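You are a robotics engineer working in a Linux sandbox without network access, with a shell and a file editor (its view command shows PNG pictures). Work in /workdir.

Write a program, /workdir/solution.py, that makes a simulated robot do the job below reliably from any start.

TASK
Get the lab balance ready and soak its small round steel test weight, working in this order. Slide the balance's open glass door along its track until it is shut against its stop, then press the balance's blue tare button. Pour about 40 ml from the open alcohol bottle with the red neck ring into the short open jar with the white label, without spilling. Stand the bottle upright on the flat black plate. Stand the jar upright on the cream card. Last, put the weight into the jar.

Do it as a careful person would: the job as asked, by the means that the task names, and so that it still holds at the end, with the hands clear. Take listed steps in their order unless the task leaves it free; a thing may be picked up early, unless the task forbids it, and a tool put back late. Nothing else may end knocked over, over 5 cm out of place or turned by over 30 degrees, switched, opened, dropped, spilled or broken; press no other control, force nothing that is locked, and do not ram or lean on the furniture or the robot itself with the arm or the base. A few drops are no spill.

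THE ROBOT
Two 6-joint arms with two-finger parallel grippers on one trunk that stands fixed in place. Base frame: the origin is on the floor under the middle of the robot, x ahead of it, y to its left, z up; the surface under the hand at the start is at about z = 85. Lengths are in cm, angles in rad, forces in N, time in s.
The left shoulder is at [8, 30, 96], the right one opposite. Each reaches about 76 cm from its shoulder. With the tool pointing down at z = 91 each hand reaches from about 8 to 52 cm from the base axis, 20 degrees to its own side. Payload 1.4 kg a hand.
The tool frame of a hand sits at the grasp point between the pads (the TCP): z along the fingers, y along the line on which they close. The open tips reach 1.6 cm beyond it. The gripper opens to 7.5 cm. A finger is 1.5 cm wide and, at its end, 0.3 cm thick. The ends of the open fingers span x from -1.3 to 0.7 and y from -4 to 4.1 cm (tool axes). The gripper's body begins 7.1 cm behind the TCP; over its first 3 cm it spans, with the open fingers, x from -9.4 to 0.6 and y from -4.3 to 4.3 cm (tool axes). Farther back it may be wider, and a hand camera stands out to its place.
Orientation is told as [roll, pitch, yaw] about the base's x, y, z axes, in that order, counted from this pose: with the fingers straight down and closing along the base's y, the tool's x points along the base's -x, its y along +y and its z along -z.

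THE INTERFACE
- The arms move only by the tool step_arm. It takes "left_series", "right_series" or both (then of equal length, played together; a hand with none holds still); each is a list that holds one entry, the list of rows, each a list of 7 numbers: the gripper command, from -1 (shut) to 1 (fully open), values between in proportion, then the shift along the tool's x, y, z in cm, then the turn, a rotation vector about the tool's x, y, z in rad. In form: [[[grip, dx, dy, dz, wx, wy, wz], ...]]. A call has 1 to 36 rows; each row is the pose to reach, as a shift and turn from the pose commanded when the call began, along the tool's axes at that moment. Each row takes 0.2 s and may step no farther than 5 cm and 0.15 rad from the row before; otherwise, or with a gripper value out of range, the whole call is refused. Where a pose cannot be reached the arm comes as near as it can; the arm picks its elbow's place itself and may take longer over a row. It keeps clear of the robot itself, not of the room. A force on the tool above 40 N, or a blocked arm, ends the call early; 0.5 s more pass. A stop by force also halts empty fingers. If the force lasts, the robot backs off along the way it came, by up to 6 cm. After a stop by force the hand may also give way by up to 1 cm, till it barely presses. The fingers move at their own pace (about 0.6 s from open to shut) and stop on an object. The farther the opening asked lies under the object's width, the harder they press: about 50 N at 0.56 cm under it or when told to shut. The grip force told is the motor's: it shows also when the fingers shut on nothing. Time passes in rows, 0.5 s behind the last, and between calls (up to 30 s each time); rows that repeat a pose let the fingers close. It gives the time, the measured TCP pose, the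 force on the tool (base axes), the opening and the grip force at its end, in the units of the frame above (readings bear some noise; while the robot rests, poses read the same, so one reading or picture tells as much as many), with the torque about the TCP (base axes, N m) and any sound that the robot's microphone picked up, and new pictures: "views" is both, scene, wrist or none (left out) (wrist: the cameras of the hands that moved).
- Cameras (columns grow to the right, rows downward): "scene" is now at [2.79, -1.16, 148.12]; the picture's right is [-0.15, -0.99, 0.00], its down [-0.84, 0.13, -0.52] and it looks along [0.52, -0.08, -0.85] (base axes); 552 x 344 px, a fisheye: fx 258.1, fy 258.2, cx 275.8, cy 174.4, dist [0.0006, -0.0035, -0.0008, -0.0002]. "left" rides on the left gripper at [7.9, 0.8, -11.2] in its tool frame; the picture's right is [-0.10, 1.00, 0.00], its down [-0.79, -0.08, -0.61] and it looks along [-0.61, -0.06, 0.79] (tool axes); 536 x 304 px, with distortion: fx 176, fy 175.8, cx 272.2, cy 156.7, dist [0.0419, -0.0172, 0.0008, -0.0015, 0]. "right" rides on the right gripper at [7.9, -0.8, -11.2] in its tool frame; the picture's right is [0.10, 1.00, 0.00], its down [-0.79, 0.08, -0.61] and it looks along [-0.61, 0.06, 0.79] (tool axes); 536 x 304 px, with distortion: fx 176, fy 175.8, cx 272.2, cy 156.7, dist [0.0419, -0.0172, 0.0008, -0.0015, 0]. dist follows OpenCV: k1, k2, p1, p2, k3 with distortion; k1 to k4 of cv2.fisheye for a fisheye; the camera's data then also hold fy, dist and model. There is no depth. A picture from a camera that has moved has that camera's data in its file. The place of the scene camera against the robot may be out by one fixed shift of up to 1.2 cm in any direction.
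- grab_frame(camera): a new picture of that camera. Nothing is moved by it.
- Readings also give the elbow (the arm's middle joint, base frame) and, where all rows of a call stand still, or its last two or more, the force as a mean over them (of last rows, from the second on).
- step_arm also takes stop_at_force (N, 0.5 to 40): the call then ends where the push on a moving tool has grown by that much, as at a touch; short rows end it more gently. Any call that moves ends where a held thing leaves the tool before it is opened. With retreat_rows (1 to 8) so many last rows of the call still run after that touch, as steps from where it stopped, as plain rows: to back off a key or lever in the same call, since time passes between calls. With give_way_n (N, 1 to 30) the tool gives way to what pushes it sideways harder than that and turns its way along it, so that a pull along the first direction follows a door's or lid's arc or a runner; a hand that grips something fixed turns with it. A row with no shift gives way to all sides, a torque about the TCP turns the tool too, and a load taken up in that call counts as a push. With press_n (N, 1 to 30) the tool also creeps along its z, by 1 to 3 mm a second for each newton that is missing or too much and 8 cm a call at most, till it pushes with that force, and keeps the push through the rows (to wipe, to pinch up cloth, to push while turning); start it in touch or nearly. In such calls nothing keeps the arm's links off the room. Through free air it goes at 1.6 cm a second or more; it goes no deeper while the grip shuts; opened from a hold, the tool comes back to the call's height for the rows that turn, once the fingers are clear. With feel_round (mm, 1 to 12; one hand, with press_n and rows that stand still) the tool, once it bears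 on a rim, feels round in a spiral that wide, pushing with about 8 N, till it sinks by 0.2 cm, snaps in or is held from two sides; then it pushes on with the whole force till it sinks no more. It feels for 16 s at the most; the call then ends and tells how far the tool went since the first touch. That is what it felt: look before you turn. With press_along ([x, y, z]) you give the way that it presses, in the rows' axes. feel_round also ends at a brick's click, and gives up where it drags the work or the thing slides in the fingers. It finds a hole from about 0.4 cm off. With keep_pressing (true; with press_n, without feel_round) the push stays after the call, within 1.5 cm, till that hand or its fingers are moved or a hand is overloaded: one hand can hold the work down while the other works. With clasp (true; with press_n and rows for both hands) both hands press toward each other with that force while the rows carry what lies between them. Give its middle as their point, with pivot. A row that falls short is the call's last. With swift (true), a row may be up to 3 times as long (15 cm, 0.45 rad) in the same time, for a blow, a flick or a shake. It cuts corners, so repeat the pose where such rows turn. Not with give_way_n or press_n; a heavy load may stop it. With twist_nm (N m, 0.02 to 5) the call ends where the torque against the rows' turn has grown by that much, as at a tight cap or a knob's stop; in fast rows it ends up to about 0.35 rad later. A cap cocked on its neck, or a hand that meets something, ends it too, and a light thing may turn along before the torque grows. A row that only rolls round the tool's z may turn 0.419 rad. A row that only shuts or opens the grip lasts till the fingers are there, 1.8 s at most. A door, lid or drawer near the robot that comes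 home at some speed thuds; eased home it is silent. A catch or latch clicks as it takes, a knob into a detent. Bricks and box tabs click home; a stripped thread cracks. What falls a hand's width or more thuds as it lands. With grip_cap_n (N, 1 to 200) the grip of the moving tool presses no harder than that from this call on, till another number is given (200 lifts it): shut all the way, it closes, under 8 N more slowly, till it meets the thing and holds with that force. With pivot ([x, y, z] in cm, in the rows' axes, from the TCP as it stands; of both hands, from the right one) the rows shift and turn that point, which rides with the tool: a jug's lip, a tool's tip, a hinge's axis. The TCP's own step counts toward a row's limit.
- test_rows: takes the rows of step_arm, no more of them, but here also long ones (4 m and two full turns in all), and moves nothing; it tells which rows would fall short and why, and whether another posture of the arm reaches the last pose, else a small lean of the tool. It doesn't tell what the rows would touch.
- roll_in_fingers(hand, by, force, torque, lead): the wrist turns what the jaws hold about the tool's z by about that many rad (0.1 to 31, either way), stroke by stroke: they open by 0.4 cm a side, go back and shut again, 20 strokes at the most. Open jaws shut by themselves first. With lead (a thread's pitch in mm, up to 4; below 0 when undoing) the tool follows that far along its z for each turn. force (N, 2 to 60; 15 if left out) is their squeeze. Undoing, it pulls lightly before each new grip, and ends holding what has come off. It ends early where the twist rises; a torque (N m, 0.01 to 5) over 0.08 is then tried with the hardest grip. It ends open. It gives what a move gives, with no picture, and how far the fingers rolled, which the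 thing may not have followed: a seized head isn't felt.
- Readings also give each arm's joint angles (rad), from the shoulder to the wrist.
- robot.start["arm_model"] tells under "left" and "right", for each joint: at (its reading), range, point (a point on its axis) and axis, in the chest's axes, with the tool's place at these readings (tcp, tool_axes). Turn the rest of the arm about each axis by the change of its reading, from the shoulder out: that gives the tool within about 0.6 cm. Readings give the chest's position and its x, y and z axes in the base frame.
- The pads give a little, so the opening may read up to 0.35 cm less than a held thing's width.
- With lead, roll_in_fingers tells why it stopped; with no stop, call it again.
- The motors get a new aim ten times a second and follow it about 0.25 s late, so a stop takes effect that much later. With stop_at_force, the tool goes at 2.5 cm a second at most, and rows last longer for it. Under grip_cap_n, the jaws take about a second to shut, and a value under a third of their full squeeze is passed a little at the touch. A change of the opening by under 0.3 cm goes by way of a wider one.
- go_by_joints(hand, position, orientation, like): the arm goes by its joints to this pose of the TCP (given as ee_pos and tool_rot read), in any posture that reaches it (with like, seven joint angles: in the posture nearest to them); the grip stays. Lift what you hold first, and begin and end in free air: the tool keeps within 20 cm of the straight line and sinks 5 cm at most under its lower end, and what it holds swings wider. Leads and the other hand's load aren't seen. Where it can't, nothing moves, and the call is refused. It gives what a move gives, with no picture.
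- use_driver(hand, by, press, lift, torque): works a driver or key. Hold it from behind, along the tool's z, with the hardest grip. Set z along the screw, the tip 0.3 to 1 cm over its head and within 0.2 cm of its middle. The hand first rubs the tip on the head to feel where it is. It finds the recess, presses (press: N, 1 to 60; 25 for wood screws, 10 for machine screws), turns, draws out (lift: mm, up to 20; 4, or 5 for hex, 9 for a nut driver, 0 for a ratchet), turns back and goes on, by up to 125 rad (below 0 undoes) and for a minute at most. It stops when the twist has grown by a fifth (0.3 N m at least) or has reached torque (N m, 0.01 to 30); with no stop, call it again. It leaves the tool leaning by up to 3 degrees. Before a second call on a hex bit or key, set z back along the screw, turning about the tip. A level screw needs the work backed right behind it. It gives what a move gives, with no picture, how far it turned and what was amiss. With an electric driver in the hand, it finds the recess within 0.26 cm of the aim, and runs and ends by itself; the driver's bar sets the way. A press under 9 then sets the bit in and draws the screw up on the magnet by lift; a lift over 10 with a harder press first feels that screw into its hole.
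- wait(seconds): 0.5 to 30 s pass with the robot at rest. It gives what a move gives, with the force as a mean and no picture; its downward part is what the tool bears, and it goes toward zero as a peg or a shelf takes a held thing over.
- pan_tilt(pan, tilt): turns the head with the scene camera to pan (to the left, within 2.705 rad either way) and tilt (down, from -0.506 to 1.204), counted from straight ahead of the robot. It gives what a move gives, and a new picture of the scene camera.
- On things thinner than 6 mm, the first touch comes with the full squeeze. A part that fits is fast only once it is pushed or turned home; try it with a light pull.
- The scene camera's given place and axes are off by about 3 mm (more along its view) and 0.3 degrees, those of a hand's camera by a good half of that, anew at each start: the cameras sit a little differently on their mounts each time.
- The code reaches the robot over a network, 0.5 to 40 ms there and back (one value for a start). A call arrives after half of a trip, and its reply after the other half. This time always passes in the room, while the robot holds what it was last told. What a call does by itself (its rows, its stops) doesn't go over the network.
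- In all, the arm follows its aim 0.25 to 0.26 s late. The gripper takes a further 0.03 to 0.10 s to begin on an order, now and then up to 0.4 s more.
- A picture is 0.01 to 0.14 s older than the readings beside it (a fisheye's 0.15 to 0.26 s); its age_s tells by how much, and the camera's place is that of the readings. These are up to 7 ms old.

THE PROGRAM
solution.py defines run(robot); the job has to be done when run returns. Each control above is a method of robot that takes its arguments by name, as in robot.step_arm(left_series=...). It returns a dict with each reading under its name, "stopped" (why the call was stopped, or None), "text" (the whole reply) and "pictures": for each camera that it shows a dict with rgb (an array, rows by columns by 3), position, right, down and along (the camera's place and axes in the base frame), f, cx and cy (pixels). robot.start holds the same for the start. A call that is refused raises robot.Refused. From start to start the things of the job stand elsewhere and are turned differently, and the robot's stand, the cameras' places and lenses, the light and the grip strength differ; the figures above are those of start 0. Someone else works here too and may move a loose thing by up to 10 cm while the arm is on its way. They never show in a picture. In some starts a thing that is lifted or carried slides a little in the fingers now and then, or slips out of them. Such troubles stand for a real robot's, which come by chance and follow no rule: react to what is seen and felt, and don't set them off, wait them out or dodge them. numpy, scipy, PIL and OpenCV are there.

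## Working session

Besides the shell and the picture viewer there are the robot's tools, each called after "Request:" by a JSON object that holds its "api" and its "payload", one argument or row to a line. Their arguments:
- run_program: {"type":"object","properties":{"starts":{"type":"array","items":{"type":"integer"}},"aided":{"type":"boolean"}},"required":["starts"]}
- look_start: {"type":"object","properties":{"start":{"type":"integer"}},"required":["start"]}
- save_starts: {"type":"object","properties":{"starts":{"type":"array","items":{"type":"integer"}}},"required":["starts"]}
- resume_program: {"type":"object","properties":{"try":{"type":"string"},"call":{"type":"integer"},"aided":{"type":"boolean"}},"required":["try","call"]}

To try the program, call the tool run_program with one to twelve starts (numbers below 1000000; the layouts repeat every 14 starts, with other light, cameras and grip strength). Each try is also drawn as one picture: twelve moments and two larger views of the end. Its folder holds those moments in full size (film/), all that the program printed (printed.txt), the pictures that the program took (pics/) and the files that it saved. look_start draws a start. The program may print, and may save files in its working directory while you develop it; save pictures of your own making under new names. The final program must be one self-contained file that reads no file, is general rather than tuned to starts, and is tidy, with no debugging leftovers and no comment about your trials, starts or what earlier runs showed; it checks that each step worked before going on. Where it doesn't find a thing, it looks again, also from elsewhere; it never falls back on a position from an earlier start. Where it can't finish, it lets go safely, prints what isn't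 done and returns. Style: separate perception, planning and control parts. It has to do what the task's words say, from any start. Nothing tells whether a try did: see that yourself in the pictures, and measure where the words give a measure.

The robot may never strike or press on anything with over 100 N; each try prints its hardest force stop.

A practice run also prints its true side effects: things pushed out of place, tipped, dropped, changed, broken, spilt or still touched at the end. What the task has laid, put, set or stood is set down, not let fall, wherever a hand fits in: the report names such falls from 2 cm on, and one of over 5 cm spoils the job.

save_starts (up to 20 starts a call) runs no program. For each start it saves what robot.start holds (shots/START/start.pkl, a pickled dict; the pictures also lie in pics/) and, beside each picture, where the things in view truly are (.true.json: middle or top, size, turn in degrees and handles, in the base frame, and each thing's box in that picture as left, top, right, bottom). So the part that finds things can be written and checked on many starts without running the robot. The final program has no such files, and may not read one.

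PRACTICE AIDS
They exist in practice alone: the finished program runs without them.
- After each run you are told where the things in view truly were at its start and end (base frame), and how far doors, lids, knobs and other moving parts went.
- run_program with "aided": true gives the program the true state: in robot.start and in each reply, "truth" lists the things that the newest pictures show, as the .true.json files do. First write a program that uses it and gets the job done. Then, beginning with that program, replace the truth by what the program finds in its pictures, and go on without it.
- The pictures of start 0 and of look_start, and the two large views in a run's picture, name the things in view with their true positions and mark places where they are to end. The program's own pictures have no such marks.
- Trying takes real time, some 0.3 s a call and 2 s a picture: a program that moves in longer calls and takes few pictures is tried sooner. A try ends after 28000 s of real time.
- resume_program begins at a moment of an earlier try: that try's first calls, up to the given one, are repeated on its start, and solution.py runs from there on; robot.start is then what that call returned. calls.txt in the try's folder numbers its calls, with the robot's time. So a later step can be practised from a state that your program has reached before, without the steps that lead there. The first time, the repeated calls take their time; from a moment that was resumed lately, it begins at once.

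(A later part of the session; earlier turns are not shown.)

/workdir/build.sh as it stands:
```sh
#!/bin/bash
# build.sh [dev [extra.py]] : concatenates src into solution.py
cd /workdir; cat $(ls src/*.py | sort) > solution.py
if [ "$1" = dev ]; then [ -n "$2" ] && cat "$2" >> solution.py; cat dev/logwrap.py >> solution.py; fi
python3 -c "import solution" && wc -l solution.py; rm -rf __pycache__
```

```bash
cd /workdir; ./build.sh; awk 'length>120' solution.py | wc -l; cp solution.py dev/final_041.py; rm -rf dev/src_041; cp -r src dev/src_041; cat src/4_job.py
```

```text
2498 solution.py
0
# ======================================================================================
# The job
# ======================================================================================

class Dropped(Failed):
    """The held thing has left the fingers, or has slid down in them onto the bench."""


class Blocked(Failed):
    """No hand can get at a thing where it is."""


class Worker:
    """Looks, moves, takes and sets down, using the three parts above."""

    HEAD_TILT = 0.85
    EMPTY = 0.3
    CARRYING_STEP = 4.0

    def __init__(self, robot):
        self.link = Link(robot)
        chest = np.array(robot.start["chest position"])
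        self.scene = Scene({side: Kinematics(robot.start["arm_model"][side], chest) for side in SIDES},
                           {side: self.link.pose(side) for side in SIDES})
        self.arms = {side: Arm(self.link, self.scene.arms[side]) for side in SIDES}
        self.pan, self.calibrated, self.newest = 0.0, set(), {}
        self.origin = self.last_hold = None

    @property
    def world(self):
        return World(self.scene)

    @property
    def planner(self):
        return Planner(self.world)

    def place(self, name):
        return self.scene.thing(name).pose.p

    def hold(self, arm):
        """How this arm holds a thing, or None."""
        held = self.scene.held
        if held and held.side == arm.side:
            return Hold.of(held.name, self.scene.thing(held.name).pose, arm.pose)
        return None

    def check_hold(self):
        """Raise Dropped if the opening or the newest picture tells of a slip since the last check."""
        if self.scene.held:
            arm = self.arms[self.scene.held.side]
            hold = self.hold(arm)
            (opening, foot), self.last_hold = self.last_hold, (arm.opening, hold.foot)
            height = hold.height(arm.pose) if arm.pose.R[2] @ hold.axis > 0.93 else np.inf
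            if (arm.opening < self.EMPTY or (opening - arm.opening > 0.4 and height < 4)
                    or (norm(hold.foot - foot) > 0.8 and height < 0.7)):
                raise Dropped(f"the {hold.name} slipped out of the fingers")

    def picture(self, source):
        self.check_hold()
        return Look(source, self.link.call("grab_frame", camera=source)["pictures"][source])

    def look(self, source):
        """Observe with a camera, unless that was done since the robot last moved."""
        key = source, self.link.readings["time"]
        if key not in self.newest:
            self.newest = {key: self.picture(source)}
            self.scene.observe(self.newest[key])
            self.check_hold()
            self.scene.find_moved(self.newest[key])
        return self.newest[key]

    def head_pictures(self):
        """Pictures from the head's camera: straight at the bench first, then turned other ways."""
        for turn, tilt in ((0, 0), (-0.35, -0.1), (0.35, -0.1), (0, 0.2)):
            reply = self.link.call("pan_tilt", pan=self.pan + turn, tilt=self.HEAD_TILT + tilt)
            yield Look("scene", reply["pictures"]["scene"])

    def face_bench(self):
        if norm(np.array(self.link.readings["head pan, tilt"]) - (self.pan, self.HEAD_TILT)) > 0.05:
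            self.link.call("pan_tilt", pan=self.pan, tilt=self.HEAD_TILT)

    def survey(self):
        """Take the hands up and out of the view, and find the things."""
        for arm in self.arms.values():
            start = level(arm.pose.p)
            arm.move(Pose(start + UP * (BENCH + 12.5), arm.pose.R),
                     Pose(start + (-10, 0, BENCH + 16), aim(0, 28 * DEG)), speed=18.0)
            arm.follow(sweep(arm.kinematics, arm.pose, parked(arm.kinematics)), speed=18.0)
        self.pan = mat_bearing(next(self.head_pictures()).view)
        for look in self.head_pictures():
            self.scene.survey(look)
            if set(TEMPLATES) - set(self.scene.rests) <= {"beaker"}:
                break
        self.face_bench()
        if "balance" not in self.scene.rests:
            raise Failed("the balance cannot be found")

    def search(self, name):
        """Look for a thing all over the bench, with the head's camera and then with the hands'."""
        known = name in self.scene.rests
        around = self.place(name if known else "balance")
        for arm in self.arms.values():
            self.withdraw(arm, BENCH + 18)
        found = any(self.scene.find(look, name, around, radius)
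                    for look in self.head_pictures() for radius in ((14.0, 35.0) if known else (80.0,)))
        self.face_bench()
        for arm in sorted(self.arms.values(), key=lambda arm: norm(arm.kinematics.base - around)):
            for pose in [] if found or self.hold(arm) else self.planner.lookouts(arm.side, around):
                self.travel(self.ready(arm.side), pose)
                look = self.look(arm.side)
                if self.scene.find(look, name, around, 25.0):
                    return
        if not found:
            raise Failed(f"the {name} cannot be found")

    def confirm(self, name, arm=None):
        """Whether a thing is still in its place. If it is not, it is found anew."""
        if name not in self.scene.rests:
            self.search(name)
            return False
        before, looks = self.place(name), []
        for source in ([arm.side] if arm else []) + ["scene"]:
            looks.append(self.look(source))
            if looks[-1].seen[name]:
                break
        else:
            if arm and looks[0].seen[name] is False and self.scene.find(looks[0], name, before):
                self.scene.observe(looks[0])
            elif any(look.seen[name] is False for look in looks):
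                self.search(name)
                return False
            else:
                self.scene.find(looks[-1], name, before, elsewhere=True)
        return norm(self.place(name) - before) < 1.5

    def inspect_weight(self):
        """See from near by whether the weight stands or lies, and which way."""
        tried = []
        for _ in range(4):
            plan = self.planner.near_look(tried)
            if plan is None:
                raise Blocked("the weight is out of reach")
            tried.append(plan)
            arm = self.ready(plan.side)
            self.open_hand(arm, GRIPS["weight"][0])
            self.travel(arm, near_look_pose(self.place("weight"), plan.R))
            if self.scene.find(self.look(arm.side), "weight", self.place("weight"), 10.0):
                return
            self.search("weight")
        raise Blocked("the weight cannot be seen from near by")

    def open_hand(self, arm, width):
        """Set the empty fingers to a width, drawing them back first if they would have little room."""
        if self.planner.room(arm.side, through(arm.pose, arm.pose), width).min() < 2 and width > arm.opening + 0.5:
            arm.move(self.planner.escape(arm.side, arm.pose, arm.opening), speed=8.0)
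        arm.set_opening(width)

    def travel(self, arm, goal, watched=None, lowest=0.0):
        """Go to a pose by a free way; False if, seen from on the way, the watched thing has moved."""
        for _ in range(4):
            hold = self.hold(arm)
            path = self.planner.route(arm.side, arm.pose, goal, arm.opening, hold, lowest)
            if path is None:
                arm.move(self.planner.escape(arm.side, arm.pose, arm.opening, hold), speed=6.0)
                continue
            to_go = lengths_along(path)[-1] - lengths_along(path)
            halts = [np.argmax(to_go < rest) for rest in (18, 8) if watched and to_go[0] > rest + 5]
            for first, last in zip([0] + halts, halts + [len(to_go)]):
                if first and not self.confirm(watched, arm):
                    return False
                part = at(path, slice(first, last + 1))
                arrived = self._carry(arm, part) if hold else arm.follow(part, 18.0, 0.7)
                if not arrived:
                    break
            if arrived or norm(arm.pose.p - goal.p) < 1.5:
                return True
        raise Failed(f"the {arm.side} hand cannot get to where it is needed")

    def _carry(self, arm, path):
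        """Follow a path with a thing; a vessel goes in short steps, lest it slide down and be dragged unseen."""
        gone = lengths_along(path)
        steps = 1 if self.scene.held.name == "weight" else int(gone[-1] / self.CARRYING_STEP) + 1
        halts = sorted(set(np.searchsorted(gone, np.arange(1, steps) * gone[-1] / steps)) - {len(gone) - 1})
        for first, last in zip([0] + halts, halts + [len(gone)]):
            if first:
                self.look(arm.side)
            arrived = arm.follow(at(path, slice(first, last + 1)), 8.0, 0.45)
            self.check_hold()
            if not arrived:
                return False
        return True

    def align(self, arm, goal, watched=None, tolerance=0.2):
        """Bring the tool to goal() by turns of moving and looking; False if the watched thing has moved."""
        for _ in range(3):
            arm.settle(goal(), 0.7 * tolerance, tries=3)
            if not watched:
                self.look(arm.side)
            elif not self.confirm(watched, arm):
                return False
            if norm(arm.pose.p - goal().p) < tolerance:
                break
        return norm(arm.pose.p - goal().p) < 3 * tolerance

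    def _over_origin(self, arm, height):
        """The pose that has the held thing so high over the spot from which it was taken."""
        hold, (spot, R) = self.hold(arm), self.origin
        return hold.over(spot + height * UP, R if hold.name == "weight" else hold.upright(bearing(R[:, 2])))

    def withdraw(self, arm, lowest=0.0):
        """Take an arm out of the way: to where it waits, or with a thing to where that was taken."""
        hold = self.hold(arm)
        goal = self._over_origin(arm, CARRYING_HEIGHTS[hold.name]) if hold else parked(arm.kinematics)
        if norm(arm.pose.p - goal.p) + 10 * norm(rotvec(arm.pose.R @ goal.R.T)) > 3:
            self.travel(arm, goal, lowest=0.0 if hold else lowest)

    def ready(self, side):
        """The arm of this side, with the other out of its way and its errors known."""
        arm = self.arms[side]
        for other in self.arms.values():
            if other is not arm and not self.hold(other):
                self.withdraw(other)
        if side not in self.calibrated:
            good = 0
            for pose in self.planner.lookouts(side, self.place("balance")):
                self.travel(arm, pose)
                good += self.scene.calibrate(self.picture(side))
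                if good == 2:
                    break
            if not good:
                raise Failed(f"the {side} hand's camera does not show the things where they should be")
            self.calibrated.add(side)
        return arm

    def holding(self, name, *uses):
        """The arm that holds a thing, which is picked up first if need be, in a way that suits these uses."""
        for attempt in range(9):
            if self.scene.held:
                return self.arms[self.scene.held.side]
            if name == "weight" and (attempt or name in self.scene.handled):
                self.inspect_weight()
            else:
                self.confirm(name)
            toppled = lies(self.scene.thing(name).pose)
            grasp = None if toppled else self.planner.take(name, uses)
            remedy = None if grasp else Planner.righting if toppled else Planner.fetching
            grasp = grasp or self.planner.take(name, [remedy])
            if grasp is None:
                raise Blocked(f"no hand can take the {name} in a way that serves")
            arm = self.ready(grasp.side)
            self.open_hand(arm, GRIPS[name][0])
            if self.travel(arm, shifted(grasp.near, self.place(name) - grasp.foot), name):
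                self._grip(arm, name, grasp)
            if remedy and self.scene.held:
                self._resettle(arm, remedy)
        raise Failed(f"the {name} could not be picked up")

    def _resettle(self, arm, remedy):
        """Set the held thing down as remedy(planner, side, hold) plans, so that it can be taken in a better way."""
        plan = remedy(self.planner, arm.side, self.hold(arm))
        if plan is not None:
            self.origin = Pose(plan.spot, plan.R)
        self.empty_hands()

    def _grip(self, arm, name, grasp):
        """Slide the fingers round a thing, shut them and lift it; the hand goes back if that fails."""
        def goal(share):
            return shifted(between(grasp.near, grasp.pose, share), self.place(name) - grasp.foot)

        if not self.align(arm, partial(goal, 0), name, 0.4):
            return
        near = goal(0)
        if all(self.align(arm, partial(goal, share), name) for share in (0.5, 1)) and self._shut_on(arm, name):
            self.origin = Pose(level(self.place(name)) + BENCH * UP, arm.pose.R)
            self.scene.take(arm.side, name)
            self.last_hold = arm.opening, self.hold(arm).foot
            arm.move(shifted(arm.pose, CARRYING_HEIGHTS[name] * UP), speed=4.0, force=UP * LOADS[name])
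            self.look(arm.side)
        elif norm(arm.pose.p - near.p) < 12:
            arm.move(near, speed=6.0)

    def _shut_on(self, arm, name):
        """Shut the fingers on a thing; False, with the fingers open again, if they do not stop at its width."""
        toppled = lies(self.scene.thing(name).pose)
        for _ in range(3):
            arm.set_opening(0, grip_cap_n=SQUEEZES[name])
            miss = arm.opening - (2 * SHAPES[name].radius if toppled else WIDTHS[name])
            if -0.8 < miss < 0.45:
                return True
            arm.set_opening(GRIPS[name][0])
            if name != "weight" or toppled or miss < 0:
                break
            # The tips have met the weight's body instead of its head.
            arm.move(shifted(arm.pose, 0.25 * UP), speed=2.0)
        return False

    def set_down(self, arm, pose):
        """Lower the held thing, which pose(height) has so high over its place; let go and draw the hand back."""
        name = self.scene.held.name
        self.align(arm, partial(pose, 0.7), tolerance=0.25)
        for depth in (0.2, 0.6, 1.2):
            arm.move(pose(-depth), speed=2.0, force=(0, 0, 0))
            self.look(arm.side)
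            if arm.pose.p[2] < pose(0.3).p[2]:
                break
        self.scene.release(0.25)
        arm.move(arm.pose, fresh=True)
        arm.set_opening(GRIPS[name][0])
        arm.move(backed_off(name, shifted(arm.pose, 0.2 * UP)), speed=5.0)

    def empty_hands(self):
        """Put what is held back where it was taken."""
        self.check_hold()
        if self.scene.held:
            arm = self.arms[self.scene.held.side]
            self.withdraw(arm)
            self.set_down(arm, partial(self._over_origin, arm))

    def recover(self):
        """After a slip: let go of the thing, draw the hand back and find the thing again."""
        arm, name = self.arms[self.scene.held.side], self.scene.held.name
        self.scene.release(1.5)
        if arm.opening > self.EMPTY:
            arm.move(arm.pose, force=(0, 0, 0), fresh=True)
            arm.set_opening(GRIPS[name][0])
        clear = shifted(arm.pose, 6 * UP) if name == "weight" else backed_off(name, arm.pose)
        for _ in range(3):
            if arm.move(clear, speed=5.0, force=(0, 0, 0), fresh=True):
                break
        self.search(name)

    def persist(self, step):
        """Do a step, beginning it anew after each slip."""
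        for _ in range(5):
            try:
                return step()
            except Dropped:
                self.recover()
        raise Failed("things keep slipping out of the fingers")

    def stand_down(self):
        """Set down what is held, and take both hands clear of the bench."""
        self.empty_hands()
        for arm in self.arms.values():
            self.withdraw(arm)


class Job(Worker):
    """The steps of the task. Each checks its result, tries again if need be, and raises Failed at last."""

    def shut_door(self):
        for _ in range(4):
            plan = self.planner.door()
            if plan is None:
                raise Failed("no hand reaches the door's knob")
            arm = self.ready(plan.side)
            if self._push_door(arm, plan.R):
                return
        raise Failed("the door does not stay shut")

    def _push_door(self, arm, R):
        def pose(behind, out):
            """Behind the knob as it stands now."""
            return behind_knob(self.world.balance, R, self.world.balance.gap + behind, out)

        def at_stop(short, out=0.0):
            return behind_knob(self.world.balance, R, short, out)

        arm.set_opening(3.0)
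        self.travel(arm, pose(1.2, 6))
        self.align(arm, partial(pose, 1.2, 5), tolerance=0.6)
        self.align(arm, partial(pose, 1.2, 2.5), tolerance=0.3)
        arm.set_opening(0)
        self.align(arm, partial(pose, 1.2, 0))
        along = self.world.balance.axes[:, 0]
        if self.world.balance.gap > 2.5:
            arm.move(at_stop(2.0), speed=4.0)
            self.scene.expect_gap((at_stop(0).p - arm.pose.p) @ along, 0.4)
            self.look(arm.side)
        arm.move(at_stop(0.8), speed=1.0)
        arm.move(at_stop(-0.2), speed=0.35)
        arm.move(at_stop(-0.2), speed=0.4, force=2.5 * along)
        short = (at_stop(0).p - arm.pose.p) @ along
        stopped = abs(short) < 0.7
        self.scene.expect_gap(0, 0.3 if stopped else 3.0)
        arm.move(at_stop(short + 0.3), speed=3.0, force=(0, 0, 0), fresh=True)
        arm.move(at_stop(short + 1.0, 0.2), at_stop(short + 1.2, 5), speed=5.0)
        arm.set_opening(3.0)
        for source in (arm.side, "scene"):
            if self.look(source).seen.get("knob"):
                return stopped and self.world.balance.gap < 0.4
        self.scene.expect_gap(Balance.TRACK / 2, 3.0)
        self.withdraw(arm)
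        return self.look("scene").seen.get("knob") and self.world.balance.gap < 0.4

    def tare(self):
        for force in (4.5, 5.5, 6.5, 8.0):
            plan = self.planner.button()
            if plan is None:
                raise Failed("no hand reaches the tare button")
            if self._press_button(self.ready(plan.side), plan.R, force):
                return
        raise Failed("the tare button does not click")

    def _press_button(self, arm, R, force):
        def pose(height):
            return over_button(self.world.balance, R, height)

        normal = self.world.balance.axes @ Balance.PANEL_NORMAL
        arm.set_opening(3.0)
        self.travel(arm, pose(4))
        self.align(arm, partial(pose, 4), tolerance=0.6)
        self.align(arm, partial(pose, 2), tolerance=0.25)
        arm.set_opening(0)
        aligned, clicks = self.align(arm, partial(pose, 0.9), tolerance=0.17), self.link.clicks
        if aligned:
            arm.move(pose(-0.2), speed=1.5)
            arm.move(pose(-0.2), speed=2.0, force=-force * normal)
            arm.move(pose(0.3), speed=4.0, force=(0, 0, 0), fresh=True)
        arm.move(pose(4), speed=6.0)
        return self.link.clicks > clicks

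    def pour(self):
        self.confirm("jar")
        self.confirm("plate")
        for _ in range(6):
            arm = self.holding("bottle", Planner.pour, Planner.placing)
            hold = self.hold(arm)
            plan = self._holds_well(arm, hold) and self.planner.pour(arm.side, hold)
            if not plan:
                self.empty_hands()
            elif self.travel(arm, plan.pose(hold, self.place("jar"), 0.0), "jar"):
                poured, jar = self._pour_out(arm, plan, hold)
                if self._tilt() > 10 * DEG:
                    self._tip(arm, plan, jar, 0.0, 0.5)
                if poured:
                    return
        raise Failed("the bottle's lip could not be brought over the jar")

    def _holds_well(self, arm, planned):
        """Whether the fingers still have the bottle by its belly, about as it was planned for."""
        hold = self.hold(arm)
        return (arm.opening > WIDTHS["bottle"] - 0.6 and -hold.foot @ hold.axis < 9.6
                and norm(hold.foot - planned.foot) < 1.2)

    def _tilt(self):
        return np.arccos(self.scene.thing("bottle").pose.R[2, 2].clip(-1, 1))

    def _tip(self, arm, plan, jar, tilt, spin):
        path = plan.pose(self.hold(arm), jar, np.linspace(self._tilt(), tilt, 16))
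        arm.follow(blended(arm.pose, path), 6.0, spin)

    def _pour_out(self, arm, plan, planned):
        """Tip the bottle until it can keep no more than is to stay in it. Tells whether it did, and over what place."""
        def pose(tilt):
            return plan.pose(self.hold(arm), self.place("jar"), tilt)

        for tilt, tolerance in ((0, 0.8), (35, 0.6), (55, 0.35), (71, 0.2)):
            jar = self.place("jar")
            self._tip(arm, plan, jar, tilt * DEG, 0.35)
            if not (self.align(arm, partial(pose, tilt * DEG), "jar", tolerance) and self._holds_well(arm, planned)):
                return False, jar
        goal = FIRST_DROP + AMOUNT / POURED_PER_TILT
        for _ in range(6):
            self._tip(arm, plan, self.place("jar"), min(goal, max(self._tilt() + 3 * DEG, FIRST_DROP + 2 * DEG)), 0.05)
            self.look(arm.side)
            if self._tilt() > goal - 0.3 * DEG:
                self.link.call("wait", seconds=4.0)
                self.look(arm.side)
                if self._tilt() > goal - 0.5 * DEG:
                    break
        poured = (self._tilt() - FIRST_DROP) * POURED_PER_TILT
        if abs(poured - AMOUNT) > 10:
            print(f"About {poured:.0f} ml were poured, not {AMOUNT:.0f}.")
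        return True, self.place("jar")

    def stand(self, name):
        """Stand a thing on the middle of its support."""
        support = SUPPORTS[name]
        for _ in range(6):
            self.confirm(support)
            if not self.scene.held:
                self.confirm(name)
                if self._stands(name):
                    return
            arm = self.holding(name, Planner.placing)
            plan = self.planner.placing(arm.side, self.hold(arm))
            if plan is None:
                self.empty_hands()
                continue

            def pose(height):
                return self.hold(arm).standing(self.world.top(support) + height * UP, plan.heading)

            above = partial(pose, CARRYING_HEIGHTS[name])
            if self.travel(arm, above(), support) and self.align(arm, above, support, 0.4):
                self.set_down(arm, pose)
                if self.confirm(name, arm) and self._stands(name):
                    return
        raise Failed(f"the {name} does not stand on the {support}")

    def _stands(self, name):
        off = within(self.scene.thing(SUPPORTS[name]).pose, self.place(name))[:2]
        return (abs(off) < np.array(FLATS[SUPPORTS[name]][:2]) / 2 - SHAPES[name].radius + 0.8).all()

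    def soak(self):
        for _ in range(5):
            if not self._stands("jar"):
                self.empty_hands()
                self.stand("jar")
            try:
                arm = self.holding("weight", Planner.dipping)
            except Blocked:
                if norm(self.place("weight") - self.place("jar")) > 12:
                    raise
                self._free_weight()
                continue
            plan = self.planner.dipping(arm.side, self.hold(arm))
            if plan is None:
                self.empty_hands()
            elif self._dip(arm, plan):
                return
        raise Failed("the weight could not be lowered into the jar")

    def _free_weight(self):
        """Stand the jar aside, and move the weight that it kept from the fingers to a free spot."""
        self._resettle(self.holding("jar", Planner.fetching), Planner.fetching)
        try:
            self._resettle(self.holding("weight", Planner.fetching), Planner.fetching)
        except Blocked:
            self.stand("jar")
            raise

    def _dip(self, arm, plan):
        """Carry the weight low to the jar, lift it over the rim, lower it as far as the fingers fit, and let go."""
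        def pose(share):
            return between(*plan.poses(self.hold(arm), self.place("jar")), share)

        beside = self.planner.beside_jar(arm.side, self.hold(arm), arm.pose, plan.R)
        if beside is not None and not (self.travel(arm, beside, "jar") and self.confirm("jar", arm)):
            return False
        self.travel(arm, pose(0))
        above = pose(0)
        try:
            inside = all(self.align(arm, partial(pose, share), "jar", 0.18) for share in (0, 0.25, 0.65, 1))
        except Dropped:
            # From over the mouth, it can only have fallen into the jar.
            inside = norm(level(self.place("weight") - self.place("jar"))) < 1
            if not inside:
                raise
        if inside:
            self._let_go_in_jar(arm)
        if norm(level(arm.pose.p - above.p)) < 3:
            arm.move(Pose(level(arm.pose.p) + UP * above.p[2], arm.pose.R), speed=4.0)
        return inside

    def _let_go_in_jar(self, arm):
        """Open no wider than needed and shut again, so that the fingers do not catch in the mouth."""
        self.scene.forget("weight")
        self.scene.jolt("jar")
        for wider in (0.4, 0.7, 1.0):
            arm.set_opening(WIDTHS["weight"] + wider)
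            arm.set_opening(0)
            if arm.opening < self.EMPTY:
                return
        raise Failed("the weight sticks to the fingers")

    def review(self):
        """With the hands clear, see that the bottle and the jar are still where they belong."""
        self.stand_down()
        for name in SUPPORTS:
            self.confirm(name)
            if not self._stands(name):
                self.stand(name)


def run(robot):
    job = Job(robot)
    steps = [("find the things", job.survey), ("shut the door", job.shut_door), ("tare the balance", job.tare),
             ("pour the alcohol", job.pour), ("stand the bottle on the plate", partial(job.stand, "bottle")),
             ("stand the jar on the card", partial(job.stand, "jar")), ("put the weight into the jar", job.soak),
             ("check the result", job.review)]
    try:
        while steps:
            job.persist(steps[0][1])
            steps.pop(0)
    except Exception as failure:
        print(f"Stopped, as {failure}. Not done: {'; '.join(name for name, _ in steps)}.")
    try:
        job.persist(job.stand_down)
    except Exception as failure:
        print(f"The hands may not be clear, as {failure}.")
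```

```bash
cd /workdir; diff dev/final_036.py solution.py | head -400; python3 -m pyflakes solution.py 2>&1 | head
```

```text
200a201,205
> def box_distance(points, low, high):
>     d = np.maximum(np.array(low) - points, points - np.array(high))
>     return norm(np.maximum(d, 0)) + np.minimum(d.max(-1), 0)
> 
> 
625,626c630,631
< def colour_classes(view, camera):
<     """How much each pixel looks like each material, judged against the bench's blue mat."""
---
> def colour_classes(view, camera, covered=None):
>     """How much each pixel looks like each material, judged against the bench's blue mat where that is not covered."""
629c634,635
<     seen = sample(logs, pixels[view.shows(pixels)] if view.shows(pixels).sum() > 50 else pixels)
---
>     usable = view.shows(pixels) & (covered is None or sample(covered, pixels) < 0.5)
>     seen = sample(logs, pixels[usable] if usable.sum() > 50 else pixels)
667c673
<     "balance": Template(2.0, 360, 0.75, [
---
>     "balance": Template(2.0, 360, 0.68, [
746a753,758
> def place_by_top(camera, place):
>     """Where the weight stands if the steel seen at a place is its top alone, with its side mirroring the mat."""
>     sight = np.r_[place[:2], BENCH + 1.2] - camera.p
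>     return level(camera.p + sight * (BENCH + 2.8 - camera.p[2]) / sight[2])
> 
> 
885a898,905
>     def _on_plate(self, name):
>         """1 for a round thing that rests on the plate, 0 for any other, and between for one that leans on its edge."""
>         if name not in SHAPES or name not in self.resting() or "plate" not in self.rests:
>             return 0.0
>         local, foot = within(self.thing("plate").pose, level(self.belief[name])), SHAPES[name].radius_at(0)
>         half = np.array(FLATS["plate"][:2]) / 2
>         return np.interp(box_distance(local[:2], -half, half), (-0.4, foot - 0.2, foot + 0.3), (1, 0.5, 0))
> 
892c912
<         pose = Pose(np.array([x, y, BENCH]), rot(UP * yaw))
---
>         pose = Pose(np.array([x, y, BENCH + self._on_plate(name) * FLATS["plate"][2]]), rot(UP * yaw))
916,917c936,937
<     def release(self, spread, height=0.0):
<         """The held thing now rests this high over the bench, about below where it was held."""
---
>     def release(self, spread):
>         """The held thing now rests about below where it was held."""
923c943
<             self.expect(name, (*pose.p[:2], 0), spread, shifted(STANDING, height * UP))
---
>             self.expect(name, (*pose.p[:2], 0), spread)
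975a996,997
>         if 0 < self._on_plate(name) < 1:
>             doubt += np.diag(np.square([3.5 * DEG, 3.5 * DEG, 0, 0, 0, 0.1]))
1066a1089,1091
>         def mask(body, pose):
>             return np.float32(cv2.dilate(silhouette(view, camera, body, pose), np.ones((3, 3), np.uint8)))
> 
1068,1071d1092
<         classes = colour_classes(view, camera)
<         flats = [(BODIES[name], self.thing(name).pose) for name in FLATS if name in self.rests and name != but]
<         known = np.max([silhouette(view, camera, body, pose) for body, pose in self._solids(but) + flats], 0)
<         known = cv2.dilate(known, np.ones((3, 3), np.uint8))
1074,1075c1095,1100
<         beside = np.zeros_like(known) if self.bench is None else ~self.bench.holds(spots)
<         explained = np.float32(known | beside)
---
>         explained = np.maximum(np.max([mask(*solid) for solid in self._solids(but)], 0), ~self.bench.holds(spots))
>         classes, near_weight = colour_classes(view, camera, explained), but == "weight" and look.source in SIDES
>         for name, material in (("card", "cream"), ("plate", "dark")):
>             if name in self.rests and name != but:
>                 bare = classes[material] if near_weight else 1
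>                 explained = np.maximum(explained, bare * mask(BODIES[name], self.thing(name).pose))
1108c1133
<             if name == "weight" and score > template.least and (by_hand or name in self.handled):
---
>             if name == "weight" and (by_hand or name in self.handled):
1109a1135,1136
>             if name == "weight" and by_hand:
>                 postures.append((place_by_top(camera, spot), STANDING))
1113,1114c1140,1144
<                 if self._fits(name, match) and match.shown > 0.4 and self._vacant(name, match.pose.p[None])[0]:
<                     options.append((score + match.quality, place, rest))
---
>                 # Many a blob is somewhat like the lying weight, so that needs more proof.
>                 proof = score + (match.quality if rest is STANDING else match.quality * match.shown - 0.15)
>                 if (self._fits(name, match) and match.shown > 0.4 and (rest is STANDING or proof > 1.05)
>                         and self._vacant(name, match.pose.p[None])[0]):
>                     options.append((proof, place, rest))
1296,1300d1325
< def box_distance(points, low, high):
<     d = np.maximum(np.array(low) - points, points - np.array(high))
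<     return norm(np.maximum(d, 0)) + np.minimum(d.max(-1), 0)
< 
< 
1604,1608c1629,1633
<     def near_look(self, point):
<         """The hand and tool axes with which to see a point on the bench from near by."""
<         options = []
<         for side, lean in product(SIDES, (40, 50, 58)):
<             for heading, offset in self.headings(side, point, 45, 15):
---
>     def near_look(self, tried):
>         """The hand and tool axes with which to see the weight from near by, if possible unlike those tried."""
>         point, options = self.world.things["weight"].p, []
>         for side, lean in product(SIDES, (30, 40, 50, 58)):
>             for heading, offset in self.headings(side, point, 60, 15):
1612c1637,1640
<                     options.append(Reach(min(room, 2.5) - offset / 60 - lean / 60
---
>                     sight = np.linspace(carried(pose, np.array(CAMERA_STALK[-1][:3])), point + UP, 20)
>                     clear = self.world.distance(sight, ("weight",)).min()
>                     alike = sum(pose.R[:, 2] @ plan.R[:, 2] > 0.95 for plan in tried)
>                     options.append(Reach(min(room, 2.5) + min(clear, 2) - 2 * alike - offset / 60 - abs(lean - 40) / 60
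1671c1699
<         """Where and how to stand the held thing so that it is within easier reach of both hands."""
---
>         """Where and how to stand the held thing within easier reach of both hands, and out of the weight's way."""
1673,1674c1701,1704
<         farther = np.max([norm(spots - kinematics.base) for kinematics in self.kinematics.values()], 0)
<         for spot in spots[np.argsort(farther)[:12]]:
---
>         costs = np.max([norm(spots - kinematics.base) for kinematics in self.kinematics.values()], 0)
>         if hold.name != "weight" and "weight" in self.world.things:
>             costs += 3 * np.maximum(16 - norm(spots - self.world.things["weight"].p), 0)
>         for spot in spots[np.argsort(costs)[:12]]:
1884a1915,1918
> class Blocked(Failed):
>     """No hand can get at a thing where it is."""
> 
> 
2010,2011c2044,2046
<         for _ in range(3):
<             plan = self.planner.near_look(self.place("weight"))
---
>         tried = []
>         for _ in range(4):
>             plan = self.planner.near_look(tried)
2013c2048,2049
<                 raise Failed("the weight is out of reach")
---
>                 raise Blocked("the weight is out of reach")
>             tried.append(plan)
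2017c2053
<             if self.scene.find(self.look(arm.side), "weight", self.place("weight"), 8.0):
---
>             if self.scene.find(self.look(arm.side), "weight", self.place("weight"), 10.0):
2020c2056
<         raise Failed("the weight cannot be seen from near by")
---
>         raise Blocked("the weight cannot be seen from near by")
2119c2155
<                 raise Failed(f"no hand can take the {name} in a way that serves")
---
>                 raise Blocked(f"no hand can take the {name} in a way that serves")
2176c2212
<         self.scene.release(0.25, self.hold(arm).height(pose(0)))
---
>         self.scene.release(0.25)
2381c2417,2423
<             arm = self.holding("weight", Planner.dipping)
---
>             try:
>                 arm = self.holding("weight", Planner.dipping)
>             except Blocked:
>                 if norm(self.place("weight") - self.place("jar")) > 12:
>                     raise
>                 self._free_weight()
>                 continue
2387a2430,2438
> 
>     def _free_weight(self):
>         """Stand the jar aside, and move the weight that it kept from the fingers to a free spot."""
>         self._resettle(self.holding("jar", Planner.fetching), Planner.fetching)
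>         try:
>             self._resettle(self.holding("weight", Planner.fetching), Planner.fetching)
>         except Blocked:
>             self.stand("jar")
>             raise
python3.13: No module named pyflakes
```

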